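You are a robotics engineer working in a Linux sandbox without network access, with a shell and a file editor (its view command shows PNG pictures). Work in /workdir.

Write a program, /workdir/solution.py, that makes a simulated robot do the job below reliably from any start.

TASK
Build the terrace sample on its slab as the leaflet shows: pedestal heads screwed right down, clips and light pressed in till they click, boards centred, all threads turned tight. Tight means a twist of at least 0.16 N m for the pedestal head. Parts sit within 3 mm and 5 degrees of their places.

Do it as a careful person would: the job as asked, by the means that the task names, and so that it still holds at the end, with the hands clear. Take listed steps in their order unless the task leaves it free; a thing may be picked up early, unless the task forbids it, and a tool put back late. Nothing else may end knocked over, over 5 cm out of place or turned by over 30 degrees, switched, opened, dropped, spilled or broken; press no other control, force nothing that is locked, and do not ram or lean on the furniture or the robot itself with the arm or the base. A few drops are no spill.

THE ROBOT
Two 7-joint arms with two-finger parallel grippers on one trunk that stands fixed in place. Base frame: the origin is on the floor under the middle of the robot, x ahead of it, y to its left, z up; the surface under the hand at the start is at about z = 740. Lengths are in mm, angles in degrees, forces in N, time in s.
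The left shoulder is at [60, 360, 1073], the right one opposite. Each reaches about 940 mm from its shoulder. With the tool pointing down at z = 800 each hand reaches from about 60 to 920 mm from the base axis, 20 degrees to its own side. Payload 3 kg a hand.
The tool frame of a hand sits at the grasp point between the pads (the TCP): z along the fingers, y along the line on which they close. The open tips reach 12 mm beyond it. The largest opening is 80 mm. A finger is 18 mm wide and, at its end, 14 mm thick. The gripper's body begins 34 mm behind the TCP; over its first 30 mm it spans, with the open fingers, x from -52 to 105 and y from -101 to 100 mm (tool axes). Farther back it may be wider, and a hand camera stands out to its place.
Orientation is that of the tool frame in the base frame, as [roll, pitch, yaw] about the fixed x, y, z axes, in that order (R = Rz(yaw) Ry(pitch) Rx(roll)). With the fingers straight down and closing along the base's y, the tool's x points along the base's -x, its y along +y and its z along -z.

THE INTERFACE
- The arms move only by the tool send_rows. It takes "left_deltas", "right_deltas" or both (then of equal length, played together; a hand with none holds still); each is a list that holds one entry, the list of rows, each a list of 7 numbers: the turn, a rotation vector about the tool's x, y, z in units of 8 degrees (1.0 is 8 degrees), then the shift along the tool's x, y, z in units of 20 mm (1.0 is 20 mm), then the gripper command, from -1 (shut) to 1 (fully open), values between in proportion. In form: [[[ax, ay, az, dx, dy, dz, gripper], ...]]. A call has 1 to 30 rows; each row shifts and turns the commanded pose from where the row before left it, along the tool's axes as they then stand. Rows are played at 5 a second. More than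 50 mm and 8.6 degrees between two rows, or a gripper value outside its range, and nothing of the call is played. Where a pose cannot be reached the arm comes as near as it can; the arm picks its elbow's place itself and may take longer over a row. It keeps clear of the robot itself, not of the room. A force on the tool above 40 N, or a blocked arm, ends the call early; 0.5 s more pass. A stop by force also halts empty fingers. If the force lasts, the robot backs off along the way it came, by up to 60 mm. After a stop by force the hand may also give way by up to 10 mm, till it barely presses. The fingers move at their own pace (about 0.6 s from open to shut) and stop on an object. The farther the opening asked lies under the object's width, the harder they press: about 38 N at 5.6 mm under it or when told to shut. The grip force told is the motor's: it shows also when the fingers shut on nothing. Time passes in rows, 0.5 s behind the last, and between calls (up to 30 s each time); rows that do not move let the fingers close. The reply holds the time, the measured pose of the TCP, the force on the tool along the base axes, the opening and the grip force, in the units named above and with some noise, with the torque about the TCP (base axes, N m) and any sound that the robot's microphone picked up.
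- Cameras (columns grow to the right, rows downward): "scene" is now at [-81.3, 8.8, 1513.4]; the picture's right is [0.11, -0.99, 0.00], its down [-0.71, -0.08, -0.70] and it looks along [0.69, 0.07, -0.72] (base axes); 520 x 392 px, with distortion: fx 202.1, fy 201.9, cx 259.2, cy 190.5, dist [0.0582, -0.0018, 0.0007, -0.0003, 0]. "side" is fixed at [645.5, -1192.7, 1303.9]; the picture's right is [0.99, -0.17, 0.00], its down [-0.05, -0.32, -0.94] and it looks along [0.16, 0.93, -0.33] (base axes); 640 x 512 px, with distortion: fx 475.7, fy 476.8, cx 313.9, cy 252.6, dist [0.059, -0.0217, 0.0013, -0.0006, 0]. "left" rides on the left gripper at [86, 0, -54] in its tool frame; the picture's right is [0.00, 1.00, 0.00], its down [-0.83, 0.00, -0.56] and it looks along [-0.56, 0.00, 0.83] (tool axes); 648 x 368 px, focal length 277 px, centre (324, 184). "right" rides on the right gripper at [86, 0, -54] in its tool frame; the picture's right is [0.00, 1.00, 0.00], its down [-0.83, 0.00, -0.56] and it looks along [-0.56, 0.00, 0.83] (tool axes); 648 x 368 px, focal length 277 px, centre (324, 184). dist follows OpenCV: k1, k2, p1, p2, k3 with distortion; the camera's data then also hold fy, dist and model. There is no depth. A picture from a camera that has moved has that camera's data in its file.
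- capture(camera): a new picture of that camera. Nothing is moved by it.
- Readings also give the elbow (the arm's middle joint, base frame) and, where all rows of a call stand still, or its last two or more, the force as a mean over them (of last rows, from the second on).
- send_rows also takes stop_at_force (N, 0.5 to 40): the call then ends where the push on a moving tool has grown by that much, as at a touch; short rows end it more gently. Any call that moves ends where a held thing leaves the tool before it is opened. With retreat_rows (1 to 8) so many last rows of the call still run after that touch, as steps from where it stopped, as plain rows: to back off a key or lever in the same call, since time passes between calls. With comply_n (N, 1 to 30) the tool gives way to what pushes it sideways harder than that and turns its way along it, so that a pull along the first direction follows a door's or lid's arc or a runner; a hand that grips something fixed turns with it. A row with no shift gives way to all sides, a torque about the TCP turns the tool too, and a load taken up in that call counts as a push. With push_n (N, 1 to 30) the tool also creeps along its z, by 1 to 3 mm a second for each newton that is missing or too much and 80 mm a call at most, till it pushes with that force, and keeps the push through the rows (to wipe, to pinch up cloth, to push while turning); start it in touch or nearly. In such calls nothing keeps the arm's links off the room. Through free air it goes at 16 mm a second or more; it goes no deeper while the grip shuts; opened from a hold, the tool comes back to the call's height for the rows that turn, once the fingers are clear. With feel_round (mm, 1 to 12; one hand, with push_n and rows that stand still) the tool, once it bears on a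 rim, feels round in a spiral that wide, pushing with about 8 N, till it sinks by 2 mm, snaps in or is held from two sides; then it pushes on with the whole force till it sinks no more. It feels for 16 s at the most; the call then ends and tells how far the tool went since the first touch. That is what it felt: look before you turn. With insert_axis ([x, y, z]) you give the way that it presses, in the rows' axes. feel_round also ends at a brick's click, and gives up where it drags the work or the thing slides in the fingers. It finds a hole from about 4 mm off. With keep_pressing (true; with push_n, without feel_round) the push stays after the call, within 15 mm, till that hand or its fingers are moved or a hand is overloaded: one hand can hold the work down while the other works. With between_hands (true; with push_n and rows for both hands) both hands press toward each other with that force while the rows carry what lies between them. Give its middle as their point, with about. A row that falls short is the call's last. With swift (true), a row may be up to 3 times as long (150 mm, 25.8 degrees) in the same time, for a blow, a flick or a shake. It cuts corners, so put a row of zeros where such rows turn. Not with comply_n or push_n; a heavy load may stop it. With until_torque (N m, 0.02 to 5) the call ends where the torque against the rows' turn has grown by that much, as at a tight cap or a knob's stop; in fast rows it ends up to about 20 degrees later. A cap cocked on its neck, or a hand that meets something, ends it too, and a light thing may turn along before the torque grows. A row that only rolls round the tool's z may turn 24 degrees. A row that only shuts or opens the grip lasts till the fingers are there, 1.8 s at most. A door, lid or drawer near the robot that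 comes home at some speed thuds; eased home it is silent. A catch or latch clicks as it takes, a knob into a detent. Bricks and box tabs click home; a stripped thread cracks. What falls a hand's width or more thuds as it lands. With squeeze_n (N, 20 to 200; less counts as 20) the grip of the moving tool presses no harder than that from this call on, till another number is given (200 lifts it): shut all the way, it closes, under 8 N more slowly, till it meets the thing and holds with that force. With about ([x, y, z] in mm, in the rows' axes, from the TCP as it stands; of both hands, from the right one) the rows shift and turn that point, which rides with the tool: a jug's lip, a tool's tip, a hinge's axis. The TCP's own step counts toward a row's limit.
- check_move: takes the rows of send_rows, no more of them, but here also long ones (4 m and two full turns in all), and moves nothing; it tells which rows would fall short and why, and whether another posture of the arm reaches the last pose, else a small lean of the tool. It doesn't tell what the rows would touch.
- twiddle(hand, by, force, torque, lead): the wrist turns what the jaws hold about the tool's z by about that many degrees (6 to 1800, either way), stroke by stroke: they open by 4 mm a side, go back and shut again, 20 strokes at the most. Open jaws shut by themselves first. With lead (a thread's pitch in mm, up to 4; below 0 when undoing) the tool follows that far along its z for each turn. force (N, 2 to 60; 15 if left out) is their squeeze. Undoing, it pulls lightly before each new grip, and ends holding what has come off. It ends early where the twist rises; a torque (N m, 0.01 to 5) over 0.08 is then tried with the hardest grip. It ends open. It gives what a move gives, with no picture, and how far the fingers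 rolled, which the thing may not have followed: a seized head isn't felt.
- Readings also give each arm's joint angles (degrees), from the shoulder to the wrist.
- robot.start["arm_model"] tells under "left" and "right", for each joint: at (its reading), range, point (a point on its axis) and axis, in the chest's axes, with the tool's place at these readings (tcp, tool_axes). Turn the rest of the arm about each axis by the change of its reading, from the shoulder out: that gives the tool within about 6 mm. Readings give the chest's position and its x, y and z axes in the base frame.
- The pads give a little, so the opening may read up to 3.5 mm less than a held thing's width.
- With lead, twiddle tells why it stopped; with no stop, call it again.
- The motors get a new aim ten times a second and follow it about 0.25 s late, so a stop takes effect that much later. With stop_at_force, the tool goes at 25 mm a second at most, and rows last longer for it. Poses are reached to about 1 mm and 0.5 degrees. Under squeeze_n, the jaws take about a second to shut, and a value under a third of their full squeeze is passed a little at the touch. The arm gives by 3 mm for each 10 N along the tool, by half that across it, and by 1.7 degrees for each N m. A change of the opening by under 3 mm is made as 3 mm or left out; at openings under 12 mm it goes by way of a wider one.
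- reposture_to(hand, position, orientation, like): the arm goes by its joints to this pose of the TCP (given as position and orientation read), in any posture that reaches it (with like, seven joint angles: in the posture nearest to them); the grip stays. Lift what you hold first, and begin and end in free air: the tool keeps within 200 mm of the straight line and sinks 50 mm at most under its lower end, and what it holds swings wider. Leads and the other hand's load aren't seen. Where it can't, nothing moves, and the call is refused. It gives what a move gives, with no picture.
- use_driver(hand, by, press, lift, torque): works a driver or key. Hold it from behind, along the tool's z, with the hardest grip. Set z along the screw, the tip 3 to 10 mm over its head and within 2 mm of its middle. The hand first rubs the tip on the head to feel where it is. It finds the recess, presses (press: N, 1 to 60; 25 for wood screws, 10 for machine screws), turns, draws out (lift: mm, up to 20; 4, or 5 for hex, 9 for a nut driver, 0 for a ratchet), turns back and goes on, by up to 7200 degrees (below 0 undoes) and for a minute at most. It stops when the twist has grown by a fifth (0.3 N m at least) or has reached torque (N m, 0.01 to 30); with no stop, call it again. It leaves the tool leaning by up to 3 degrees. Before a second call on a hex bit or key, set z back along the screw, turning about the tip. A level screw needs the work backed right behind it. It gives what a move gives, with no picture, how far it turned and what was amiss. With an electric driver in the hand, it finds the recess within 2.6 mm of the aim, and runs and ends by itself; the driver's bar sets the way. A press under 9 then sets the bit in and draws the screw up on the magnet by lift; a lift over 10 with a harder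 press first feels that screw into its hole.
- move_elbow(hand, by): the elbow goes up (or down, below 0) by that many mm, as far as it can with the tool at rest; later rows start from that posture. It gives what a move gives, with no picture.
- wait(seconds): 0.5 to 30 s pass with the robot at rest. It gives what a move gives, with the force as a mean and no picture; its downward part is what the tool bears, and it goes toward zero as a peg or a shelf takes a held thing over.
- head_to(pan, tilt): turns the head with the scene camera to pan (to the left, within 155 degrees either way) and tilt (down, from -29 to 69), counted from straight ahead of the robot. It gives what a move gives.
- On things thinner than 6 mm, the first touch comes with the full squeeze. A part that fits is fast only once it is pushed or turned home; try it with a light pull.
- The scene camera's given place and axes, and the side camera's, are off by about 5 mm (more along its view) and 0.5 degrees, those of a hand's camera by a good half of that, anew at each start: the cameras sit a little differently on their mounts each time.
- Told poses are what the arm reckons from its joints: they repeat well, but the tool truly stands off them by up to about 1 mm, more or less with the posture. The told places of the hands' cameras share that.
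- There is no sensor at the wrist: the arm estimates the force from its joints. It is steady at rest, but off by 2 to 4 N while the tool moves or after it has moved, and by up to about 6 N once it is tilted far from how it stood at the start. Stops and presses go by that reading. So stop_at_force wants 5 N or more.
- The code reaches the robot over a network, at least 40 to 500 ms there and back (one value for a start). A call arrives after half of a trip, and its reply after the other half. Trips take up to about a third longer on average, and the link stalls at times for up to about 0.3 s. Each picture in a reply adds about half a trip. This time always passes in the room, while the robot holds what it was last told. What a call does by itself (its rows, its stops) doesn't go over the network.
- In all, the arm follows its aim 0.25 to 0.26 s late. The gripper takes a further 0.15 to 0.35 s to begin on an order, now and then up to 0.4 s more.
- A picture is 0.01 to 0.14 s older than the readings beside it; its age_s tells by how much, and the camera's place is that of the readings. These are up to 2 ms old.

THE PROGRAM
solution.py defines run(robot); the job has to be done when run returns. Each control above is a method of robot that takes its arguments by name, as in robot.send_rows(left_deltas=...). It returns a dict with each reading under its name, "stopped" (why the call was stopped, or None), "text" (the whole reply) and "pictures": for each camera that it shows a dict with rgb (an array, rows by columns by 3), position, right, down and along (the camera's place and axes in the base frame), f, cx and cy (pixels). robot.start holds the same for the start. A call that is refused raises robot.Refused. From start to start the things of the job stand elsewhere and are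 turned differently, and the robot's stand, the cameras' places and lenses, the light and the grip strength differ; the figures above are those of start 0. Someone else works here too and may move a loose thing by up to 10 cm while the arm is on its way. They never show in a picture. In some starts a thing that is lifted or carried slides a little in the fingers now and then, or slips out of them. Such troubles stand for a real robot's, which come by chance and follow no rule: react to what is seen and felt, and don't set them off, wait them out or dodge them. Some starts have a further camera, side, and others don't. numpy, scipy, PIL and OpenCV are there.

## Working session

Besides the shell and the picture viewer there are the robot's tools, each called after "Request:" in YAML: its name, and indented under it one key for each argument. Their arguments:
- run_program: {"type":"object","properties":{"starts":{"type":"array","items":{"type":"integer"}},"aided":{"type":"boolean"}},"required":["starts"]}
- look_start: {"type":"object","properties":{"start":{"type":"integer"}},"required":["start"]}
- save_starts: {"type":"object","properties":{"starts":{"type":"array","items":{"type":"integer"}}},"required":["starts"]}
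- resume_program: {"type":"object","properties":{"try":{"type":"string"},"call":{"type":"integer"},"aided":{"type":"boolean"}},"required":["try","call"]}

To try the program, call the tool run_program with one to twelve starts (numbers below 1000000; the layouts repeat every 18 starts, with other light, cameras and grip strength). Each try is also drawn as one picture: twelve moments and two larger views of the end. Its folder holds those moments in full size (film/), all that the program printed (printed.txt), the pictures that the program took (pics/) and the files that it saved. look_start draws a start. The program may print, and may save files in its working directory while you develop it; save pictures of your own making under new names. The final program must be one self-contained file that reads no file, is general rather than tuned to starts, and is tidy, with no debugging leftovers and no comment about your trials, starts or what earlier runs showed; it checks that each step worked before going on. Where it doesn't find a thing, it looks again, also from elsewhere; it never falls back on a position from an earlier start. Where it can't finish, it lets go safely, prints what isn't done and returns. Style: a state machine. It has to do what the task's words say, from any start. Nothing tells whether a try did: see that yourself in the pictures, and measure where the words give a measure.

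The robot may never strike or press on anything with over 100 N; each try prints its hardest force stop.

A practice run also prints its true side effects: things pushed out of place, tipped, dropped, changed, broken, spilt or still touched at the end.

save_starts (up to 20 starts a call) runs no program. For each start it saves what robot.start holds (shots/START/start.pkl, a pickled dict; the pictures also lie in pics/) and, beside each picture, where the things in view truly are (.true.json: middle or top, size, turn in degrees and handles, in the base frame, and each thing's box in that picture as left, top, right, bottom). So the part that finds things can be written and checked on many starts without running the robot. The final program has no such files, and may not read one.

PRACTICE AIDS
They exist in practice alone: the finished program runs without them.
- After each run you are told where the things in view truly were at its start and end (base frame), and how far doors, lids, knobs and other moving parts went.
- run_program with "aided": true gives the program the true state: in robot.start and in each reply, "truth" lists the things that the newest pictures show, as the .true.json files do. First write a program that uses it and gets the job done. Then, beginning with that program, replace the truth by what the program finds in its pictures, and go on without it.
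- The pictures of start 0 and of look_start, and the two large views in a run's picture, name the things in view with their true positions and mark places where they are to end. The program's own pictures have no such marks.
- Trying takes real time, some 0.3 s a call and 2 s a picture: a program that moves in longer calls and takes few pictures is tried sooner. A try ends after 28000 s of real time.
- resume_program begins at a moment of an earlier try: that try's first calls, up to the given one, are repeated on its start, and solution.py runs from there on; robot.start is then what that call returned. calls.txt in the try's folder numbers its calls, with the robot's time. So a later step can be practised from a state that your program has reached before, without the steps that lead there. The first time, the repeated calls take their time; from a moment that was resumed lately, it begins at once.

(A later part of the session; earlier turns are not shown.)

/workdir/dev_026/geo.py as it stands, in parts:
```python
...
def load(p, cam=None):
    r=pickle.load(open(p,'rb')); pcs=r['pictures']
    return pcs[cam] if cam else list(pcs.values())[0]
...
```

```bash
cd /workdir && cat dev/p3_vision.py && cat dev/mock.py dev/mockall.sh
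```

```text
# ---------------------------------------------------------------- seeing

CAMERA = np.array([86.0, 0.0, -54.0])       # a hand camera's place and line of sight in the tool frame
SIGHT = np.array([-0.5613, 0.0, 0.8277])

# For each colour: the mix of red, green and blue that drops across its outline, and the least drop that counts.
CONTRAST = {"dark": ((-1 / 3, -1 / 3, -1 / 3), 0.10), "strip": ((-1 / 3, -1 / 3, -1 / 3), 0.08),
            "hole": ((1 / 3, 1 / 3, 1 / 3), 0.06), "lens": ((1 / 3, 1 / 3, 1 / 3), 0.08),
            "red": ((0.93, -1.07, -0.07), 0.08), "blue": ((-0.57, -0.57, 0.93), 0.10), "yellow": ((0, 1, -1), 0.15),
            "green": ((-1, 1, 0), 0.07), "wood": ((0.9, -0.1, -1.1), 0.05), "tan": ((1, 0, -1), 0.08),
            "steel": ((-1, 0, 1), 0.06)}
# Red less green and green less blue, over the brightness.
HUES = {"grey": (0, 0), "red": (0.85, 0.1), "blue": (-0.33, -0.7), "yellow": (0.18, 0.68), "green": (-0.35, 0.03),
        "wood": (0.27, 0.19), "tan": (0.15, 0.26)}
UNDECIDED = 0.4     # what a hidden pixel counts for


class Shot:
    """A picture from a hand's camera, scaled so that the table is white."""

    def __init__(self, picture, mount=np.eye(4)):
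        rgb = picture["rgb"].astype(np.float32)
        light = rgb.mean(2)
        grey = np.ptp(rgb, axis=2) < 0.28 * light
        grey &= light >= np.median(light[grey])
        self.rgb = rgb / np.median(rgb[grey], axis=0)
        axes = np.column_stack([picture["right"], picture["down"], picture["along"]])
        self.told = pose(picture["position"], Rotation.from_matrix(axes).as_matrix())
        self.camera = self.told @ mount
        self.focus, self.centre = picture["f"], np.array([picture["cx"], picture["cy"]]) - 0.5
        self.fingers = []       # the hand's own fingers, which hide things
        self.contrasts = {}

    def pixels(self, points):
        """Where points given in the camera's frame appear."""
        return self.centre + self.focus * points[..., :2] / np.maximum(points[..., 2:], 1.0)

    def contrast(self, colour):
        if colour not in self.contrasts:
            self.contrasts[colour] = self.rgb @ np.float32(CONTRAST[colour][0])
        return self.contrasts[colour]

    def mask(self, colour):
        """How much each pixel looks like that colour, from 0 to 1."""
        rgb = cv2.GaussianBlur(self.rgb, (0, 0), 0.7)
        light = rgb.mean(2)
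        hue = -np.diff(rgb, axis=2) / (light[..., None] + 0.1)
        nearest = np.argmin([((hue - centre) ** 2).sum(2) for centre in HUES.values()], axis=0)
        named = {name: nearest == index for index, name in enumerate(HUES)}
        if colour == "strip":
            around = cv2.morphologyEx(light, cv2.MORPH_CLOSE, np.ones((11, 11)))
            return np.float32(np.clip((0.86 - light / (around + 0.05)) / 0.25, 0, 1) * named["grey"])
        if colour == "lens":
            around = cv2.morphologyEx(light, cv2.MORPH_OPEN, np.ones((41, 41)))
            return np.float32((light > 1.2 * around) & (light > 0.75) & named["grey"])
        if colour == "dark":
            return np.float32(np.clip((0.68 - light) / 0.2, 0, 1) * named["grey"])
        return np.float32(named[colour])


def spot(shot, kind, level):
    """Likely poses of parts of a kind that lie flat at that height, the likeliest first."""
    grain, corner, size = 2.0, np.array([380.0, -660.0]), (350, 660)
    marks = [solid for solid in kind.solids if solid.mark]
    ground = np.stack(np.meshgrid(*(corner[k] + grain * np.arange(size[k]) for k in (0, 1)), indexing="ij"), -1)
    half = int(max(np.linalg.norm(solid.points[:, :2], axis=1).max() for solid in marks) / grain) + 6

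    def draw(canvas, points, value):
        cv2.fillConvexPoly(canvas, cv2.convexHull(np.int32(16 * points[:, ::-1])), value, shift=4)

    plans = {}
    for solid in marks:
        if solid.colour not in plans:
            heights = np.full((*size, 1), level + solid.top)
            where = np.float32(shot.pixels(apply(inverse(shot.camera), np.dstack([ground, heights]))))
            plans[solid.colour] = cv2.remap(shot.mask(solid.colour), where[..., 0], where[..., 1], cv2.INTER_LINEAR)
    yaws = np.arange(-kind.period / 2, kind.period / 2, 3.0) if kind.period else [0.0]
    best, best_yaw = np.zeros(size, np.float32), np.zeros(size)
    for yaw in yaws:
        score = 0
        for colour, plan in plans.items():
            inside = np.zeros((2 * half + 1, 2 * half + 1), np.float32)
            for solid in marks:
                if solid.colour == colour:
                    draw(inside, (solid.points @ turn("z", yaw).T)[:, :2] / grain + half, 1)
            around = cv2.dilate(inside, np.ones((9, 9))) - inside
            score += cv2.filter2D(plan, -1, inside / inside.sum() - 0.6 * around / around.sum()) / len(plans)
        best_yaw[score > best] = yaw
        best = np.maximum(best, score)
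    found = []
    while best.max() > 0.35 and len(found) < 14:
        index = np.unravel_index(best.argmax(), size)
        found.append(flat(*ground[index], level, best_yaw[index]))
        draw(best, (apply(found[-1], 1.3 * np.vstack([m.points for m in marks]))[:, :2] - corner) / grain, 0)
    return found


def outline(shot, points):
    """Evenly spaced points on the outline of a convex piece (camera frame), with their pixels and outward normals."""
    pixels = shot.pixels(points)
    hull = cv2.convexHull(np.float32(pixels), returnPoints=False)[:, 0]
    hull = np.append(hull, hull[0])
    sides = np.diff(pixels[hull], axis=0)
    lengths = np.linalg.norm(sides, axis=1) + 1e-9
    ends = np.append(0, np.cumsum(lengths))
    steps = np.linspace(0, ends[-1], int(np.clip(ends[-1] / 3.5, 12, 1200)), endpoint=False)
    side = np.searchsorted(ends, steps, "right") - 1
    share = ((steps - ends[side]) / lengths[side])[:, None]
    first, second = points[hull[side]], points[hull[side + 1]]
    share = share * first[:, 2:] / (share * first[:, 2:] + (1 - share) * second[:, 2:])
    samples = first + share * (second - first)
    return samples, shot.pixels(samples), sides[side, ::-1] * (1, -1) / lengths[side, None]


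def visible_outlines(shot, camera, sought, others):
    """The outlines of the sought parts that nothing hides, as (colour, points in the base frame, pixels, normals)."""
    pieces = []
    for index, (solids, place) in enumerate(sought + others + shot.fingers):
        eye = apply(inverse(place), camera[:3, 3])[2]
        pieces += [(place[2, 3] + abs(eye) - abs(eye - solid.top), apply(place, solid.points), solid.colour,
                    index < len(sought)) for solid in solids]
    pieces = [piece[1:] for piece in sorted(pieces, key=lambda piece: piece[0])]
    height, width = shot.rgb.shape[:2]
    front = np.full((height, width), -1, np.int16)
    drawn, to_camera = [], inverse(camera)
    for index, (points, colour, wanted) in enumerate(pieces):
        points = apply(to_camera, points)
        points = points[points[:, 2] > 20]
        if len(points) > 3:
            cv2.fillConvexPoly(front, cv2.convexHull(np.int32(16 * shot.pixels(points))), index, shift=4)
            if wanted and colour:
                drawn.append((index, colour, points))
    colours = np.array([colour or "" for _, colour, _ in pieces] + [""])
    for index, colour, points in drawn:
        samples, pixels, normals = outline(shot, points)
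        keep = ((pixels > 5) & (pixels < (width - 6, height - 6))).all(1)
        samples, pixels, normals = samples[keep], pixels[keep], normals[keep]
        inside, outside = (front[tuple(np.rint(pixels + step * normals).astype(int).T[::-1])] for step in (-1, 3))
        keep = (inside == index) & (outside < index) & (colours[outside] != colour)
        if keep.any():
            yield colour, apply(camera, samples[keep]), pixels[keep], normals[keep]


def find_edges(shot, colour, pixels, normals, reach):
    """The offsets along the normals to the strongest nearby edge of that colour, and where there is one."""
    image = shot.contrast(colour)
    steps = np.arange(-reach - 2, reach + 2.01, 0.5)
    profile = 0
    for aside in (-1, 0, 1):
        where = np.float32((pixels + aside * normals[:, ::-1] * (-1, 1))[:, None] + steps[:, None] * normals[:, None])
        profile += cv2.remap(image, where[..., 0], where[..., 1], cv2.INTER_LINEAR, borderMode=cv2.BORDER_REPLICATE) / 3
    smooth = (profile[:, :-2] + profile[:, 1:-1] + profile[:, 2:]) / 3
    drop = smooth[:, :-4] - smooth[:, 4:]
    if colour in ("hole", "lens"):
        drop = abs(drop)
    before, here, after, steps = drop[:, :-2], drop[:, 1:-1], drop[:, 2:], steps[4:-4]
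    peaks = here * (here >= before) * (here > after)
    best = np.arange(len(pixels)), np.argmax(peaks * np.exp(-0.5 * (steps / (reach + 1)) ** 2), axis=1)
    bend = np.minimum(before[best] - 2 * here[best] + after[best], -1e-6)
    return steps[best[1]] + 0.25 * (before[best] - after[best]) / bend, peaks[best] > CONTRAST[colour][1]


def match_outlines(shot, camera, sought, others, reach):
    """The visible outline points, the edge pixels found for them, their normals, and which of them have an edge."""
    rows = [np.zeros((0, 8))]
    for colour, points, pixels, normals in visible_outlines(shot, camera, sought, others):
        offsets, seen = find_edges(shot, colour, pixels, normals, max(2, round(reach)))
        rows.append(np.column_stack([points, pixels + (offsets * seen)[:, None] * normals, normals, seen]))
    points, edges, normals, seen = np.hsplit(np.vstack(rows), (3, 5, 7))
    return points, edges, normals, seen[:, 0] > 0


@dataclass
class Fit:
    kind: Kind
    pose: np.ndarray
    mount: np.ndarray           # the correction found for the camera's place
    expected: int               # how many outline points should show
    count: int = 0              # how many of them lie on an edge
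    lengthwise: float = 0.0     # the share on an edge among those that fix the part along its length

    @property
    def share(self):
        return self.count / max(self.expected, 1)

    @property
    def score(self):
        return self.share + self.lengthwise

    def support(self):
        """For choosing among poses: like the score, but it counts for less if little of the part would show."""
        return self.score * self.expected / (self.expected + 10)

    @property
    def good(self):
        return self.share > self.kind.proof and self.lengthwise > 0.35 and self.count >= 10

    @property
    def convincing(self):
        """Good enough to believe in a part that wasn't known to be there."""
        return self.good and self.score > (1.6 if self.kind is JOIST else 1.1) and (self.count > 60 or not self.kind.period)


def fit(shots, part, others, slack, reach=10, riders=(), mount_slack=(0,) * 6):
    """Move a part, with what rides on it, till its outlines lie on the pictures' edges.

    slack: how far it may be off along and about its own axes. mount_slack: the same for the camera on its hand.
    """
    start = part.pose
    members = [(member.kind.solids, inverse(start) @ member.pose) for member in (part, *riders)]
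    others = [(other.kind.solids, other.pose) for other in others if other is not part and other not in riders]
    slack = np.array([*slack, *mount_slack], float)
    free = np.eye(12)[slack > 0] * slack
    x = np.zeros(12)

    def misses(x):
        """How far each outline point lies from its edge, along the normal and along the outline."""
        gaps = np.vstack([shot.pixels(apply(inverse(shot.camera @ twist(x[6:])) @ start @ twist(x[:6]), points)) - edges
                          for shot, points, edges in matches])
        return (gaps * normals).sum(1), (gaps * normals[:, ::-1] * (-1, 1)).sum(1)

    for reach in (reach, 0.6 * reach, 0.35 * reach, 2, 2):
        place, matches, normals, seen = start @ twist(x[:6]), [], [], []
        sought = [(solids, place @ local) for solids, local in members]
        for shot in shots:
            points, edges, outward, found = match_outlines(shot, shot.camera @ twist(x[6:]), sought, others, reach)
            matches.append((shot, apply(inverse(place), points), edges))
            normals.append(outward)
            seen.append(found)
        normals, seen = np.vstack(normals), np.concatenate(seen)
        if seen.sum() < 6:
            return Fit(part.kind, start, np.eye(4), len(seen))
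        for _ in range(2):
            miss = misses(x)[0]
            slopes = np.column_stack([(misses(x + 1e-3 * step)[0] - miss) * 1e3 for step in free])
            weighted = slopes.T * seen * 150 / (seen.sum() + 50) / (1 + (miss / max(0.5, reach / 4)) ** 2)
            pull = x[slack > 0] / slack[slack > 0]
            x = x - np.linalg.solve(weighted @ slopes + np.eye(len(free)), weighted @ miss + pull) @ free
    on_edge = seen & (abs(misses(x)[0]) < 1.2)
    across, along = np.subtract(misses(x + np.eye(12)[0]), misses(x)) ** 2
    fixing = across / (across + along + 1e-9) > 0.3
    lengthwise = (on_edge & fixing).sum() / max(fixing.sum(), 4)
    return Fit(part.kind, start @ twist(x[:6]), twist(x[6:]), len(seen), int(on_edge.sum()), lengthwise)


def evidence(shot, colour, parts, table):
    """How much each pixel speaks for an unknown thing of that colour. Where known things may hide one, it is undecided."""
    alike, tall = np.zeros((2, *shot.rgb.shape[:2]), np.float32)
    for solids, place in [(part.kind.solids, part.pose) for part in parts] + shot.fingers:
        for solid in solids:
            points = apply(inverse(shot.camera) @ place, solid.points)
            if (points[:, 2] > 20).sum() > 3:
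                hull = cv2.convexHull(np.int32(shot.pixels(points[points[:, 2] > 20])))
                if place[2, 3] + solid.top > table + 30:
                    cv2.fillConvexPoly(tall, hull, UNDECIDED)
                if (solid.colour or "dark") == colour and (solid.colour or place[2, 3] > table + 30):
                    cv2.fillConvexPoly(alike, hull, 1 - UNDECIDED)
    values = np.maximum(shot.mask(colour) * (1 - cv2.dilate(alike, np.ones((7, 7)))), tall)
    return np.pad(cv2.GaussianBlur(values, (0, 0), 1.2), 1, constant_values=UNDECIDED)


def guess_poses(shots, maps, kind, around, reach):
    """Poses near a place, however tilted, in which a part fills out what the maps show; the likeliest first.

    Many random poses are each improved by random steps, which get smaller from round to round.
    """
    def cover(points):
        for shot, values in zip(shots, maps):
            pixels = np.rint(shot.pixels(apply(inverse(shot.camera), points))).astype(int) + 1
            yield values[pixels[..., 1].clip(0, values.shape[0] - 1), pixels[..., 0].clip(0, values.shape[1] - 1)]

    def in_range(points):
        near = (abs(points - around) < (reach, reach, 130)).all(-1)
        return near & (points[..., 0] > TABLE_X[0]) & (points[..., 0] < TABLE_X[1])

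    chance, tries, steps = np.random.default_rng(0), 200, 10
    model = np.vstack([solid.points for solid in kind.solids if solid.colour == kind.colour])
    centre, extent = model.mean(0), np.ptp(model, axis=0).clip(15)
    model = chance.choice(model, 80) - centre
    model = np.vstack([model, model * (1 + 12 / extent)])
    cloud = around + chance.uniform((-reach, -reach, 0), (reach, reach, 130), (200000, 3))
    odds = np.prod(list(cover(cloud)), axis=0, dtype=float) ** 3 * in_range(cloud) + 1e-12
    middles = chance.choice(cloud, tries, p=odds / odds.sum())
    steepest = 180 if kind.tilts else 45 if kind.period else 90
    turns = Rotation.from_euler("ZYZ", chance.uniform(0, (360, steepest, 360), (tries, 3)), degrees=True).as_matrix()
    for spread in np.geomspace(1, 0.06, 24):
        moves = chance.normal(size=(2, tries, steps, 3)) * spread * chance.random((2, tries, steps, 1))
        moves[:, :, 0] = 0
        middles = middles[:, None] + (moves[0] * extent / 2) @ turns.transpose(0, 2, 1)
        turns = turns[:, None] @ Rotation.from_rotvec(moves[1].reshape(-1, 3)).as_matrix().reshape(tries, steps, 3, 3)
        points = middles[:, :, None] + model @ turns.transpose(0, 1, 3, 2)
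        inner, outer = np.mean(list(cover(points)), axis=0).reshape(tries, steps, 2, -1).mean(3).transpose(2, 0, 1)
        sunk = (around[2] - points[:, :, :80, 2].min(2)).clip(0)
        barred = ~in_range(middles) | (turns[..., 2, 2] < math.cos(math.radians(steepest)))
        scores = inner - 0.5 * outer - 0.02 * sunk - barred
        best = np.arange(tries), scores.argmax(1)
        middles, turns, scores = middles[best], turns[best], scores[best]
    found = []
    for index in np.argsort(-scores):
        place = pose(middles[index], turns[index]) @ pose(-centre)
        if scores[index] > 0.25 and all(norm((place - other)[:3, 2:] * (20, 1)) > 12 for other in found):
            found.append(place)
    return found
"""Crude kinematic stand-in for the robot, to shake out logic errors: mock.py LAYOUT"""
import sys, os, pickle, json, glob
import numpy as np
sys.path.insert(0, '/workdir/tmp'); os.chdir('/workdir')
from plan import truth
import mock_solution as S
from mock_solution import *
RGB = dict(steel=(120,120,125), dark=(35,35,35), strip=(30,30,30), hole=(20,20,20), lens=(235,235,225), red=(150,35,25), blue=(30,70,160), yellow=(200,165,40), green=(50,110,105), wood=(140,95,65), tan=(190,160,110))
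PLAIN = dict(slab=(125,125,120), joist=(150,150,155), light=(100,100,100))
class Mock:
    class Refused(Exception): pass
    def __init__(s, k):
        s.start = pickle.load(open(f'shots/{k}/start.pkl', 'rb')); s.r = dict(s.start); s.t = 0; s.w = World(); s.rng = np.random.default_rng(k)
        K = {'pedestal slab': SLAB, 'pedestal head': HEAD, 'joist pad': PAD, 'reeded teak board': BOARD, 'drilled teak board': DRILLED, 'aluminium joist': JOIST}
        T = truth(k); clips = sorted((np.array(t['centre']) for t in T if t['name'] == 'board clip'), key=lambda c: -c[1])
        for t in T:
            if t['name'] in K:
                kind = K[t['name']]; s.w.parts.append(Part(kind, flat(*t['centre'][:2], 740, t['yaw'] + (90 if kind in (SLAB, JOIST) else 0))))
        s.w.slab = next(p for p in s.w.parts if p.kind is SLAB)
        yaw = heading(clips[1] - clips[0]); H = flat(*clips[0][:2], 740, yaw) @ shift(72, 21)
        s.w.parts.append(Part(HOLDER, H))
        s.holes = [H @ shift(x, y, 12) for x in (-72, -24, 24) for y in (-21, 21)]
        s.w.parts += [Part(CLIP, h) for h in s.holes] + [Part(LIGHT, H @ shift(70, 0, 12))]
        class L: reading = s.r
        s.arms = {side: Arm(L, side) for side in ('left', 'right')}; s.held = dict(left=None, right=None); s.seats = leaflet_steps(); s.tz = 0; s.f = 0
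        s.start['pictures'] = {side: s.capture(side)['pictures'][side] for side in s.arms}
    def floor(s, p):
        for q in s.seats:
            if q.kind is p.kind and (q.on is None or q.on.part):
                P = (q.on.part if q.on else s.w.slab).pose @ q.local; d = (inverse(P) @ p.pose)[:3, 3]
                if p.kind in (BOARD, DRILLED): d[0] = 0
                if norm(d[:2]) < 2.7: q.part = p; return P[2, 3] + (getattr(p, 'left', 11.5) if p.kind is HEAD else 2 * (p.kind.clicks and not getattr(p, 'home', 0))), q
        pts = s.w.obstacles(p, *[h for h in s.held.values() if h]); pts = pts[p.covers(pts, 3 if p.kind.clicks else -1)]
        return pts[:, 2].max(initial=740), None
    def send_rows(s, stop_at_force=None, until_torque=None, squeeze_n=None, **deltas):
        text, stopped = [], None
        n = len(next(iter(deltas.values()))[0]); assert 0 < n <= 30
        for i in range(n):
            s.t += 0.2
            for key, rows in deltas.items():
                side = key.split('_')[0]; a = s.arms[side]; row = np.array(rows[0][i]); p = s.held[side]; old = a.pose
                assert norm(row[3:6]) * 20 <= 50 and (norm(row[:3]) * 8 <= 8.6 or (norm(row[:2]) < 1e-4 and abs(row[2]) <= 3)), row
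                a.aim = a.aim @ twist([*row[3:6] * 20, *row[:3] * 8]); new = a.aim; want = 40 * (row[6] + 1); width = want; s.f = 0
                if a.spare_reach(new) < -8: text.append(f'{side} hand out of reach {a.spare_reach(new):.0f}'); new = a.aim = old
                if p and want > p.grip:
                    if p.kind is not SLAB:
                        z, q = s.floor(p)
                        if p.at[2] - z > 2: print('   mock: fell', p.kind.name, round(p.at[2] - z, 1))
                        p.pose = flat(*p.at[:2], z, heading(p.pose[:, 0])); p.pass_to(s.w.slab if q else None)
                    p = s.held[side] = None
                if not p and want < a.width - 1:
                    for q in s.w.parts:
                        for at, g in ([((-88, y, 30), 41.8) for y in (80, -80)] if q.kind is SLAB else [((0, 0, q.kind.size[2] / 2), q.kind.width)]):
                            x, y, z = apply(inverse(new) @ q.pose, at)
                            if g > want and abs(x) < 9 and abs(y) < (a.width - g) / 2 + 2 and -6 < z < 18:
                                p = s.held[side] = q; q.grip = g
                                if q.kind is not SLAB: q.pose = pose(-y * new[:3, 1] * (1, 1, 0)) @ q.pose
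                                q.rel = getattr(q, 'rel', {}); q.rel[side] = inverse(new) @ q.pose
                if p:
                    width = p.grip
                    if p.kind is HEAD and p.bearer:
                        p.left = getattr(p, 'left', 11.5) - row[2] * 8 / 90; s.tz = 0
                        if p.left <= 0:
                            p.left = 0; s.tz = 0.7
                            if until_torque: stopped = 'torque asked'
                        p.pose = flat(*p.at[:2], s.floor(p)[0])
                    else:
                        p.pose = new @ p.rel[side]
                        if p.kind is not SLAB:
                            z, q = s.floor(p); depth = z - p.at[2]
                            if depth > 0.3:
                                s.f = 2 * depth
                                if s.f > 15 and q and p.kind.clicks and not getattr(p, 'home', 0): p.home = 1; text.append('heard: snap'); depth -= 2
                                new = shift(z=depth) @ new; p.pose = new @ p.rel[side]
                                if stop_at_force and depth > 1.5: stopped = 'force asked'; a.aim = new
                                elif s.f > 40: stopped = f'load collision {p.kind.name} {p.at}'; a.aim = new
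                else: s.tz = 0
                for q in s.w.parts:
                    if q not in s.held.values() and not (q.bearer and s.w.slab in s.held.values()) and norm(q.at - new[:3, 3]) < 330:
                        pts = apply(inverse(new), q.skin)[:, None]; B = gripper_boxes(width); deep = np.minimum(pts - B[..., 0], B[..., 1] - pts).min(2).max()
                        if deep > 0.5:
                            way = (new - old)[:3, 3]
                            if stop_at_force and way[2] < 0: stopped = 'force asked'; a.aim = new; print('   mock: touched', q.kind.name, new[:3, 3])
                            elif q.kind.period and abs(way[2]) < 0.1 and norm(way) < 6: q.pose = pose(way * (0.55 if q.kind is JOIST else 1)) @ q.pose
                            elif abs(way[2]) > 10: print('   mock: COLLISION', q.kind.name, new[:3, 3], round(deep, 1))
                s.r.update({f'{side}_position': np.round(new[:3, 3], 1).tolist(), f'{side}_orientation': np.round(Rotation.from_matrix(new[:3, :3]).as_euler('xyz', degrees=True), 1).tolist(),
                            f'{side}_width': width, f'{side}_force': [0, 0, s.f], f'{side}_wrist_torque': [0, 0, s.tz]})
            if stopped: break
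        s.t += 0.8 + (1 if squeeze_n else 0)
        return dict(s.r, clock=round(s.t, 1), stopped=stopped, text='\n'.join(text + [stopped] * bool(stopped)) or 'clock')
    def wait(s, seconds):
        return dict(s.r, clock=round(s.t, 1), stopped=None, text="clock")

    def capture(s, camera):
        a = s.arms[camera]; C = a.pose @ a.camera_seat; im = np.full((368 * 2, 648 * 2, 3), 190, np.uint8)
        pieces = [(apply(p.pose, d.points), RGB[d.colour] if d.colour else PLAIN[p.kind.name]) for p in s.w.parts for d in p.kind.solids]
        pieces += [(apply(a.pose, block(None, *b).points), (200, 200, 200)) for b in gripper_boxes(a.width)[:8]]
        for pts, c in sorted(pieces, key=lambda q: q[0][:, 2].max()):
            q = apply(inverse(C), pts); q = q[q[:, 2] > 20]
            if len(q) > 3: cv2.fillConvexPoly(im, cv2.convexHull(np.int32(16 * (2 * ((324, 184) + 277.1 * q[:, :2] / q[:, 2:]) - 0.5))), c, shift=4)
        im = cv2.resize(im, (648, 368), interpolation=cv2.INTER_AREA)
        T = [dict(name=TRUE_NAME[p.kind.name], centre=(p.skin.max(0) + p.skin.min(0)) / 2, yaw=heading(p.pose[:, 0]), tilt=round(tilt(p.pose))) for p in s.w.parts]
        return dict(truth=T, pictures={camera: dict(rgb=im, position=C[:3, 3], right=C[:3, 0], down=C[:3, 1], along=C[:3, 2], f=277.1, cx=324., cy=184.)})
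for k in map(int, sys.argv[1:]):
    os.chdir('/workdir'); m = Mock(k); os.makedirs(f'tmp/mock{k}', exist_ok=True); os.chdir(f'tmp/mock{k}'); DEV.update(calls=0, rec=[]); print('layout', k); S.run(m)
#!/bin/bash
# mockall.sh LAYOUTS...: runs the mock on each, results in tmp/mockall.txt
cd /workdir; python3 dev/build.py mock >/dev/null; : > tmp/mockall.txt
printf "%s\n" "$@" | OMP_NUM_THREADS=1 OPENBLAS_NUM_THREADS=1 xargs -P 2 -I{} sh -c 'python3 dev/mock.py {} > tmp/mock_{}.out 2>&1; echo "{}: $(tail -8 tmp/mock_{}.out | tr "\n" "|" | cut -c1-330)" >> tmp/mockall.txt'
```

```bash
cd /workdir && ls runs | tail -30 | tr '\n' ' '; echo; cat dev/ed.py dev/ls.sh dev/l2.sh; sed -n '/^\[451\]/,$p' runs/026_start119/log.txt | cut -c1-230 | head -70
```

```text
016_start9 017_start9 018_start9 019_start9 020_start9 021_start9 022_start108 022_start109 022_start110 022_start111 022_start112 022_start113 022_start114 022_start115 023_start9 024_start9 025_start9 026_start116 026_start117 026_start118 026_start119 026_start120 026_start121 026_start122 026_start123 026_start124 026_start125 027_start121 028_start119 029_start119 
def sub(f, old, new, count=1):
    s=open(f).read(); assert s.count(old)>=1, (f, old); open(f,'w').write(s.replace(old,new,count))
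def between(f, a, b, new):
    s=open(f).read(); i=s.index(a); j=s.index(b,i); open(f,'w').write(s[:i]+new+s[j:])
G,P,V,A,W,J=[f'/workdir/dev/{n}.py' for n in('p1_geometry','p2_parts','p3_vision','p4_arms','p5_world','p6_job')]
#!/bin/bash
# ls.sh RUN: the whole log, short
sed -E 's/ cpu[0-9.]+//; s/\| slab.*//; s/(Cross)?Hold\(height=([0-9.-]{1,4})[0-9]*, roll=([0-9.-]+), pitch=([0-9.-]+)[^)]*\)/H\2,\3,\4/; s/  +/ /g; s/stopped in row/row/; s/the commanded pose.*//; s/ t[0-9]+ / /; s/\[ /[/g' /workdir/runs/$1/log.txt | grep -vE ">RECOVER *$|^\[[0-9]+\] (RECOVER>|GRASP>CARRY|SCREW>CHECK|LOWER>RELEASE|CARRY>LOWER|PRESS>REL)" | cut -c1-150
#!/bin/bash
# l2.sh RUN from to [fits]
awk -v a=$2 -v b=$3 -v f=${4:-0} '/^  [0-9]/{p=($1>=a&&$1<=b)} p&&(f||!/ fit /)&&!/^[A-Z]/{print}' /workdir/runs/$1/log2.txt | sed -E 's/  +/ /g; s/stopped in row/row/; s/\([a-z]+ hand\): the force on the tool changed.*/TOUCH/; s/; the commanded pose.*//' | cut -c1-170
[451] t743 CHOOSE>SIGHT cpu0.0 seat16 left board [570.3 383.5 740.9] Hold(height=8, roll=0.0, pitch=0.0, cost=0.0, depth=5.0) turn 0 cost 5 
[451] t750 SIGHT>GRASP cpu0.2 board [570.2 383.6 740.8] err [ 0.2 -0.4  1.2] dyaw -0.1 tilt 0.0/0
[454] t758 GRASP>CARRY cpu0.0 w57.7
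    ! 460 ['stopped in row 3 (left hand): the held thing left the tool; the commanded pose is now the measured one']
CARRY: the board left the fingers
[459] t759 CARRY>RECOVER cpu0.0
[460] t762 RECOVER>FIND_FALLEN cpu0.0
[462] t787 FIND_FALLEN>CHOOSE cpu4.6 board [578.2 384.6 740.5] err [ 0.2 -0.4  0.9] dyaw 0.1 tilt 0.0/0 | slab [689.7  53.8 740.5] err [ 0.7 -0.2  1. ] dyaw 0.4 tilt 0.0/0
[474] t787 CHOOSE>SIGHT cpu0.0 seat16 left board [578.2 384.6 740.5] Hold(height=8, roll=0.0, pitch=0.0, cost=0.0, depth=5.0) turn 0 cost 5 
[474] t791 SIGHT>GRASP cpu0.1 board [578.2 384.4 740.4] err [ 0.2 -0.6  0.8] dyaw 0.1 tilt 0.0/0
[476] t798 GRASP>CARRY cpu0.0 w57.7
[481] t802 CARRY>LOWER cpu0.1 board [675.6  54.1 907.3] err [ 0.6  0.1 -0.3] dyaw 0.5 tilt 0.1/0 inhand [-0.2  0.2 20.8] [-0.   0.2 -0.3] | slab [689.6  53.6 741.2] err [ 0.6 -0.4  1.7] dyaw 0.3 tilt 0.0/0
    ! 484 ['left hand out of reach, approached as far as the arm can: row 3 (row 3: joint 1 at its end (1 is at the should']
    ! 485 ['left hand out of reach, approached as far as the arm can: row 1 (row 1: joint 1 at its end (1 is at the should']
    ! 486 ['left hand out of reach, approached as far as the arm can: row 1 (row 1: joint 1 at its end (1 is at the should']
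    ! 487 ['left hand out of reach, approached as far as the arm can: row 1 (row 1: joint 1 at its end (1 is at the should']
LOWER: the left hand doesn't get to its place
[483] t806 LOWER>RECOVER cpu0.0 off [-9.1  2.8 43.6] F[ 0.1  1.6 -0.4]
    ! 489 ['left hand out of reach, approached as far as the arm can: row 6 (row 6: joint 1 at its end (1 is at the should']
[487] t809 RECOVER>CARRY cpu0.0
[489] t810 CARRY>LOWER cpu0.1 board [675.4  53.7 906.3] err [ 0.3 -0.2 -0.3] dyaw -0.3 tilt 0.5/1 inhand [-0.2 -0.1 21. ] [-0.1  0.1 -0.2] | slab [689.5  53.6 741.1] err [ 0.5 -0.4  1.6] dyaw 0.3 tilt 0.0/0
    ! 492 ['left hand out of reach, approached as far as the arm can: row 3 (row 3: joint 1 at its end (1 is at the should']
    ! 493 ['left hand out of reach, approached as far as the arm can: row 1 (row 1: joint 1 at its end (1 is at the should']
    ! 494 ['left hand out of reach, approached as far as the arm can: row 1 (row 1: joint 1 at its end (1 is at the should']
    ! 495 ['left hand out of reach, approached as far as the arm can: row 1 (row 1: joint 1 at its end (1 is at the should']
LOWER: the left hand doesn't get to its place
[491] t814 LOWER>RECOVER cpu0.0 off [-7.4  4.  42.6] F[ 0.4  1.3 -0.8]
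    ! 497 ['left hand out of reach, approached as far as the arm can: row 6 (row 6: joint 1 at its end (1 is at the should']
[495] t817 RECOVER>CARRY cpu0.0
[497] t821 CARRY>LOWER cpu0.1 board [498.1 387.4 810.3] err [ 0.1 -0.6 -0.3] dyaw 0.0 tilt 0.2/0 inhand [-0.2 -0.1 21. ] [-0.1  0.1 -0.3] | slab [689.5  53.6 741.1] err [ 0.5 -0.4  1.6] dyaw 0.3 tilt 0.0/0
LOWER: the board doesn't go into its place
[499] t844 LOWER>RECOVER cpu0.1 off [-2.7  0.3 25.4] F[-0.2  2.1 -3.3]
[515] t848 RECOVER>CARRY cpu0.0
[517] t850 CARRY>LOWER cpu0.1 board [498.3 386.8 804.9] err [ 0.4 -0.2  0.3] dyaw -0.1 tilt 0.4/0 inhand [-0.2  0.1 27.1] [-0.1 -0.1 -0. ] | slab [689.5  53.6 741.1] err [ 0.5 -0.4  1.6] dyaw 0.3 tilt 0.0/0
[519] t855 LOWER>RELEASE cpu0.0 off [ 1.1 -0.4 -0. ] F[0.8 1.1 1.4]
[524] t857 CHOOSE>SIGHT cpu0.0 seat16 left board [578.2 384.4 740.4] Hold(height=13, roll=0.0, pitch=0.0, cost=3, depth=5.0) turn 0 cost 23 
[524] t859 SIGHT>GRASP cpu0.2 board [578.2 383.8 740.4] err [ 0.2 -0.2  0.8] dyaw 0.4 tilt 0.0/0
[526] t866 GRASP>CARRY cpu0.0 w57.7
[531] t869 CARRY>LOWER cpu0.2 board [676.4  54.2 900.9] err [ 0.4 -0.8  0.2] dyaw 0.3 tilt 0.1/0 inhand [ 0.5 -0.  30.4] [ 0.  -0.2 -0. ] | slab [689.6  53.6 741. ] err [ 0.6 -0.4  1.5] dyaw 0.3 tilt 0.0/0
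    ! 534 ['left hand out of reach, approached as far as the arm can: row 3 (row 3: joint 1 at its end (1 is at the should']
    ! 535 ['left hand out of reach, approached as far as the arm can: row 1 (row 1: joint 1 at its end (1 is at the should']
    ! 536 ['left hand out of reach, approached as far as the arm can: row 1 (row 1: joint 1 at its end (1 is at the should']
    ! 537 ['left hand out of reach, approached as far as the arm can: row 1 (row 1: joint 1 at its end (1 is at the should']
LOWER: the left hand doesn't get to its place
[533] t873 LOWER>RECOVER cpu0.0 off [-12.    2.4  44.5] F[-0.5  1.6 -0.4]
    ! 539 ['left hand out of reach, approached as far as the arm can: row 4 (row 4: joint 1 at its end (1 is at the should']
[537] t876 RECOVER>CARRY cpu0.0
[539] t878 CARRY>LOWER cpu0.1 board [675.5  54.2 907.4] err [-0.5  0.2 -0.2] dyaw 0.3 tilt 0.2/0 inhand [ 0.5 -0.1 30.2] [-0.1 -0.2 -0. ] | slab [689.2  53.6 741. ] err [ 0.2 -0.4  1.5] dyaw 0.3 tilt 0.0/0
    ! 542 ['left hand out of reach, approached as far as the arm can: row 3 (row 3: joint 1 at its end (1 is at the should']
    ! 543 ['left hand out of reach, approached as far as the arm can: row 1 (row 1: joint 1 at its end (1 is at the should']
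    ! 544 ['left hand out of reach, approached as far as the arm can: row 1 (row 1: joint 1 at its end (1 is at the should']
    ! 545 ['left hand out of reach, approached as far as the arm can: row 1 (row 1: joint 1 at its end (1 is at the should']
LOWER: the left hand doesn't get to its place
[541] t881 LOWER>RECOVER cpu0.0 off [-10.6   3.   44.7] F[-0.3  1.2 -0.2]
    ! 547 ['left hand out of reach, approached as far as the arm can: row 4 (row 4: joint 1 at its end (1 is at the should']
[545] t884 RECOVER>CARRY cpu0.0
[547] t888 CARRY>LOWER cpu0.1 board [497.2 384.4 809.2] err [ 0.1 -0.6 -0.4] dyaw -0.4 tilt 0.2/0 inhand [ 0.5 -0.3 30.2] [-0.1 -0.3  0. ] | slab [689.2  53.6 741. ] err [ 0.2 -0.4  1.5] dyaw 0.3 tilt 0.0/0
[549] t892 LOWER>RELEASE cpu0.0 off [ 0.3  0.1 -0.1] F[1.3 1.2 0.1]
[554] t895 CHOOSE>SIGHT cpu0.0 seat16 left board [578.2 383.8 740.4] Hold(height=8, roll=0, pitch=12, cost=15, depth=5.0) turn 0 cost 50 
[554] t897 SIGHT>GRASP cpu0.2 board [577.9 384.2 740.4] err [-0.1  0.2  0.8] dyaw -0.4 tilt 0.0/0
    ! 561 ['stopped in row 4 (left hand): the held thing left the tool; the commanded pose is now the measured one']
GRASP: the left arm was stopped: stopped in row 4 (left hand): the held thing left the tool; the commanded pose is now the measured one
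[556] t904 GRASP>RECOVER cpu0.0 w47.6
[561] t907 RECOVER>FIND_FALLEN cpu0.0
[563] t933 FIND_FALLEN>CHOOSE cpu5.2 board [567.8 384.  740.2] err [-0.2  0.   0.6] dyaw -0.0 tilt 0.0/0 | slab [689.3  53.7 740.4] err [ 0.3 -0.3  0.9] dyaw 0.4 tilt 0.0/0
[575] t933 CHOOSE>SIGHT cpu0.0 seat16 left board [567.8 384.  740.2] Hold(height=8, roll=0, pitch=12, cost=15, depth=5.0) turn 180 cost 50 
[575] t938 SIGHT>GRASP cpu0.2 board [568.1 383.8 740.2] err [ 0.1 -0.2  0.6] dyaw -0.1 tilt 0.0/0
[577] t945 GRASP>CARRY cpu0.0 w57.7
[582] t948 CARRY>LOWER cpu0.2 board [676.3  55.1 906. ] err [0.2 0.1 0.4] dyaw 0.4 tilt 0.3/0 inhand [-3.5 -0.2 21. ] [  0.  -11.9   0. ] | slab [689.6  53.5 740.9] err [ 0.6 -0.5  1.4] dyaw 0.3 tilt 0.0/0
    ! 585 ['left hand out of reach, approached as far as the arm can: row 2 (row 2: joint 1 at its end (1 is at the should']
```

```bash
cd /workdir && python3 - <<'E'
import pickle
s=pickle.load(open('shots/0/start.pkl','rb'))
for side in ('left','right'):
    m=s['arm_model'][side]
    print(side,{k:(v if k not in('tool_axes',) else '') for k,v in m.items()})
print([k for k in s])
E
sed -n '/^\[471\]/,$p' runs/026_start121/log.txt | cut -c1-200 | head -30;  sed -n '/^\[459\]/,$p' runs/026_start123/log.txt | cut -c1-200 | head -20
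```

```text
left {'at': [10.34, 12.49, 5.54, 109.48, -1.41, 58.14, 16.52], 'range': [[-164.0, 164.0], [-99.0, 99.0], [-164.0, 164.0], [6.0, 174.0], [-164.0, 164.0], [-33.0, 179.0], [-209.0, 119.0]], 'point': [[60.0, 360.0, 0.0], [60.0, 360.0, 0.0], [127.2, 347.7, 308.5], [204.7, 325.5, 290.8], [559.6, 222.5, 157.9], [559.6, 222.5, 157.9], [643.9, 197.5, 50.8]], 'axis': [[0.0, 0.0, -1.0], [0.1795, 0.9838, 0.0], [-0.2127, 0.0388, -0.9763], [0.2715, 0.9622, -0.0209], [-0.814, 0.2411, 0.5284], [0.2841, 0.9588, 0.0001], [0.0007, -0.0003, 1.0]], 'slides': [False, False, False, False, False, False, False], 'tcp': [643.8, 197.5, -49.2], 'tool_axes': ''}
right {'at': [7.66, -9.16, 5.64, 131.33, 1.06, 57.81, 12.66], 'range': [[-164.0, 164.0], [-99.0, 99.0], [-164.0, 164.0], [6.0, 174.0], [-164.0, 164.0], [-33.0, 179.0], [-209.0, 119.0]], 'point': [[60.0, -360.0, 0.0], [60.0, -360.0, 0.0], [10.1, -366.7, 312.0], [89.4, -347.9, 325.0], [448.9, -265.5, 190.1], [448.9, -265.5, 190.1], [534.8, -246.2, 83.1]], 'axis': [[0.0, 0.0, 1.0], [-0.1334, 0.9911, 0.0], [-0.1578, -0.0212, 0.9872], [-0.2289, 0.9733, -0.0157], [0.8255, 0.1856, -0.5331], [-0.2193, 0.9757, 0.0001], [-0.0003, 0.0, -1.0]], 'slides': [False, False, False, False, False, False, False], 'tcp': [534.7, -246.2, -16.9], 'tool_axes': ''}
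['stopped', 'text', 'clock', 'left_position', 'left_orientation', 'left_force', 'left_wrist_torque', 'left_width', 'left_grasp_force', 'left_joint angles', 'left_elbow', 'right_position', 'right_orientation', 'right_force', 'right_wrist_torque', 'right_width', 'right_grasp_force', 'right_joint angles', 'right_elbow', 'chest position', 'chest axes', 'head pan, tilt', 'pictures', 'arm_model']
[471] t817 CHOOSE>SIGHT cpu0.0 seat16 left board [595.4 398.2 739.2] Hold(height=8, roll=0.0, pitch=0.0, cost=0.0, depth=5.0) turn 0 cost 4 
[471] t825 SIGHT>GRASP cpu0.1 board [595.4 397.6 739.1] err [-0.6 -0.4 -0.5] dyaw -0.3 tilt 0.0/0
[474] t832 GRASP>CARRY cpu0.0 w57.8
[479] t836 CARRY>LOWER cpu0.3 board [648.   66.5 903. ] err [  9.9 -94.7   5.3] dyaw -0.3 tilt 4.2/4 inhand [ 0.1  0.1 20. ] [ 0.2 -4.1  0.4] | slab [663.3  69.2 738.6] err [-0.7  0.2 -0.9] dyaw 0.1 t
[481] t841 LOWER>RELEASE cpu0.0 off [ 0.   0.1 -1.1] F[-1.3  0.1  4.3]
CHECK: the board isn't at its place
[486] t850 CHECK>RECOVER cpu0.6 board [728.1  78.  834. ] err [  9.1 -93.   -1.6] dyaw -0.5 tilt 0.0/0 | slab [663.   69.3 738.6] err [-1.   0.3 -0.9] dyaw 0.2 tilt 0.0/0
[490] t853 RECOVER>FIND_FALLEN cpu0.0
[491] t876 FIND_FALLEN>CHECK cpu5.0 board [718.7 170.9 833.3] err [-0.3 -0.1 -2.3] dyaw -0.2 tilt 0.0/0 | slab [663.5  69.5 738.3] err [-0.5  0.5 -1.2] dyaw 0.1 tilt 0.0/0
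CHECK: the board isn't at its place
[503] t886 CHECK>RECOVER cpu0.6 board [728.4  76.4 833.9] err [  9.4 -94.6  -1.7] dyaw -0.5 tilt 0.0/0 | slab [663.1  69.4 738.5] err [-0.9  0.4 -1. ] dyaw 0.1 tilt 0.0/0
[507] t889 RECOVER>FIND_FALLEN cpu0.0
[508] t912 FIND_FALLEN>CHECK cpu5.1 board [718.8 170.9 833.1] err [-0.2 -0.1 -2.5] dyaw -0.2 tilt 0.0/0 | slab [663.3  69.5 738.4] err [-0.7  0.5 -1.1] dyaw 0.1 tilt 0.0/0
CHECK: the board isn't at its place
[520] t922 CHECK>RECOVER cpu0.6 board [728.7  77.2 834. ] err [  9.7 -93.8  -1.6] dyaw -0.3 tilt 0.0/0 | slab [663.2  69.3 738.5] err [-0.8  0.3 -1. ] dyaw 0.1 tilt 0.0/0
[524] t924 RECOVER>FIND_FALLEN cpu0.0
[525] t948 FIND_FALLEN>CHECK cpu5.1 board [718.7 170.8 833.2] err [-0.3 -0.2 -2.4] dyaw -0.2 tilt 0.0/0 | slab [663.4  69.5 738.4] err [-0.6  0.5 -1.1] dyaw 0.2 tilt 0.0/0
CHECK: the board isn't at its place
[537] t958 CHECK>RECOVER cpu0.6 board [728.3  76.8 834. ] err [  9.3 -94.2  -1.6] dyaw -0.6 tilt 0.0/0 | slab [663.1  69.3 738.6] err [-0.9  0.3 -0.9] dyaw 0.1 tilt 0.0/0
[541] t960 RECOVER>FIND_FALLEN cpu0.0
[542] t984 FIND_FALLEN>CHECK cpu6.3 board [718.7 170.9 833.3] err [-0.3 -0.1 -2.3] dyaw -0.2 tilt 0.0/0 | slab [663.3  69.7 738.3] err [-0.7  0.7 -1.2] dyaw 0.1 tilt 0.0/0
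CHECK: the board isn't at its place
[554] t995 CHECK>RECOVER cpu0.6 board [728.4  76.  834.1] err [  9.4 -95.   -1.5] dyaw -0.6 tilt 0.0/0 | slab [663.2  69.4 738.8] err [-0.8  0.4 -0.7] dyaw 0.1 tilt 0.0/0
[558] t998 RECOVER>FIND_FALLEN cpu0.0
[559] t1022 FIND_FALLEN>CHECK cpu7.0 board [718.9 170.9 833.1] err [-0.1 -0.1 -2.5] dyaw -0.2 tilt 0.0/0 | slab [663.3  69.3 738.2] err [-0.7  0.3 -1.3] dyaw 0.1 tilt 0.0/0
CHECK: the board isn't at its place
[571] t1033 CHECK>RECOVER cpu0.7 board [727.9  76.3 834. ] err [  8.9 -94.7  -1.6] dyaw -0.8 tilt 0.0/0 | slab [663.1  69.3 738.6] err [-0.9  0.3 -0.9] dyaw 0.1 tilt 0.0/0
[575] t1035 RECOVER>FIND_FALLEN cpu0.0
[576] t1060 FIND_FALLEN>CHECK cpu6.6 board [718.9 171.  833.3] err [-0.1  0.  -2.3] dyaw -0.2 tilt 0.0/0 | slab [663.3  69.5 738.3] err [-0.7  0.5 -1.2] dyaw 0.2 tilt 0.0/0
CHECK: the board isn't at its place
[459] t823 CHOOSE>SIGHT cpu0.0 seat17 left board [563.4 390.8 739.6] Hold(height=8, roll=0.0, pitch=0.0, cost=0.0, depth=5.0) turn 0 cost 5 
[459] t826 SIGHT>GRASP cpu0.1 board [564.  390.5 739.4] err [ 0.   0.5 -0.2] dyaw 0.3 tilt 0.0/0
[461] t834 GRASP>CARRY cpu0.0 w57.6
    ! 467 ['heard: thud, thud', 'stopped in row 9 (left hand): the held thing left the tool; the commanded pose is now the measured one']
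CARRY: the board left the fingers
[466] t836 CARRY>RECOVER cpu0.0
[467] t838 RECOVER>FIND_FALLEN cpu0.0
FIND_FALLEN: no board is to be seen
[468] t974 FIND_FALLEN>RECOVER cpu19.5 board [ 700.  -450.   739.8] err [ -37.  -512.   -95.8] dyaw -1.0 tilt 0.0/0 | slab [672.4  59.4 739.8] err [ 0.4 -0.6  0.3] dyaw -0.0 tilt 0.0/0
[525] t980 RECOVER>CHOOSE cpu0.0
[526] t980 CHOOSE>SEARCH cpu0.0
[526] t1027 SEARCH>FIND_FALLEN cpu8.5 | slab [672.4  59.4 739.8] err [ 0.4 -0.6  0.3] dyaw -0.0 tilt 0.0/0 slab[672  59 739] holder[ 588 -198  738] light[ 589 -270  751] drilled board[771 367 738]
FIND_FALLEN: no board is to be seen
[547] t1201 FIND_FALLEN>RECOVER cpu27.9 | slab [672.2  59.5 739.8] err [ 0.2 -0.5  0.3] dyaw 0.0 tilt 0.0/0
[616] t1207 RECOVER>CHOOSE cpu0.0
[617] t1207 CHOOSE>SEARCH cpu0.0
[617] t1253 SEARCH>FIND_FALLEN cpu8.6 | slab [672.2  59.5 739.8] err [ 0.2 -0.5  0.3] dyaw 0.0 tilt 0.0/0 slab[672  59 739] holder[ 588 -198  737] light[ 589 -270  751] drilled board[771 367 738]
    ! 683 ['left hand out of reach, approached as far as the arm can: row 17 (row 17: joint 1 at its end (1 is at the shou']
FIND_FALLEN: no board is to be seen
[638] t1452 FIND_FALLEN>RECOVER cpu30.5 | slab [671.7  60.  739.8] err [-0.3 -0.   0.3] dyaw -0.1 tilt 0.0/0
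```

```bash
cd /workdir && dev/l2.sh 029_start119 451 490 | cut -c1-200 | sed -E 's/ F\[[^]]*\] Tz[^ ]* w[^ ]*//' | head -60; echo; cat runs/028_start119/log.txt | cut -c1-250 | head -30
```

```text
 452 SIGHT t746.9 r n11 [452.3, -479.3, 1001.3] [-179.8, 0.4, -179.8] J[23, -24, -40, 149, -20, 51, -2] 
 453 SIGHT t750.8 l n13 [572.0, 443.8, 912.9] [179.9, -0.1, 89.8] J[30, 11, -39, 133, 11, 38, -108] 
 455 GRASP t752.8 l n5 [570.9, 384.8, 783.6] [-180.0, -0.3, 89.8] J[26, 29, -25, 132, 30, 24, -114] 
 456 GRASP t753.5 l n1 [570.8, 384.9, 783.6] [-180.0, -0.2, 89.8] J[26, 29, -25, 132, 30, 24, -114] 
 457 GRASP t755.1 l n5 [570.8, 383.9, 760.8] [-180.0, -0.2, 89.9] J[25, 33, -23, 131, 34, 22, -117] 
 458 GRASP t756.8 l n1 [570.6, 383.8, 760.5] [-180.0, -0.2, 89.9] J[25, 33, -23, 131, 34, 22, -117] 
 459 GRASP t758.1 l n4 [571.1, 383.4, 781.1] [180.0, -0.2, 89.8] J[27, 30, -25, 132, 31, 24, -115] 
 460 CARRY t759.2 l n14 [570.8, 383.3, 874.7] [179.9, -0.2, 89.8] J[34, 16, -36, 135, 16, 33, -104] ['row 3 (left hand): the held thing left
 462 RECOVER t762.1 l n4 [570.5, 383.1, 925.3] [179.9, -0.2, 89.8] J[36, 8, -38, 135, 8, 39, -98] 
 463 FIND_FALLEN t767.5 l n24 [566.9, 295.3, 953.1] [-180.0, 0.0, -92.4] J[55, 5, -48, 134, 5, 43, 91] 
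 465 FIND_FALLEN t770.8 l n13 [482.5, 387.3, 953.2] [179.8, 0.0, 177.5] J[53, -19, -58, 149, -24, 44, 12] 
 467 FIND_FALLEN t774.1 l n13 [574.5, 471.2, 952.8] [179.8, 0.2, 87.5] J[90, -29, -100, 128, -36, 52, -79] 
 469 FIND_FALLEN t781.9 l n24 [561.7, 318.5, 928.7] [179.9, 0.1, -92.9] J[128, -9, -124, 136, -12, 40, 100] 
 471 FIND_FALLEN t785.2 l n13 [504.7, 381.7, 929.3] [-179.9, 0.1, 177.1] J[120, 7, -122, 147, 10, 37, -13] 
 473 FIND_FALLEN t788.5 l n13 [568.1, 438.2, 928.6] [180.0, 0.1, 87.1] J[116, -11, -125, 134, -14, 41, -92] 
 475 SIGHT t795.2 l n3 [568.4, 444.8, 911.6] [-179.8, 0.2, 90.3] J[119, -14, -129, 133, -17, 39, -87] 
 477 GRASP t797.8 l n5 [568.5, 384.7, 783.9] [180.0, 0.0, 90.7] J[133, -34, -141, 131, -46, 29, -60] 
 478 GRASP t799.3 l n1 [568.3, 384.6, 782.6] [-179.9, 0.0, 90.7] J[133, -34, -141, 131, -47, 29, -60] 
 479 GRASP t800.8 l n5 [568.4, 384.4, 760.2] [180.0, 0.0, 90.7] J[133, -39, -142, 129, -53, 29, -56] 
 480 GRASP t802.2 l n1 [569.0, 384.4, 760.2] [180.0, 0.0, 90.7] J[133, -39, -142, 129, -53, 29, -56] 
 481 GRASP t803.5 l n4 [568.5, 384.7, 779.8] [-179.9, 0.0, 90.7] J[130, -36, -138, 130, -50, 31, -57] 
 482 CARRY t807.0 l n14 [676.1, 54.7, 925.7] [179.9, -0.2, 86.9] J[161, -52, -120, 90, -49, 67, -41] 
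cat: runs/028_start119/log.txt: No such file or directory
```

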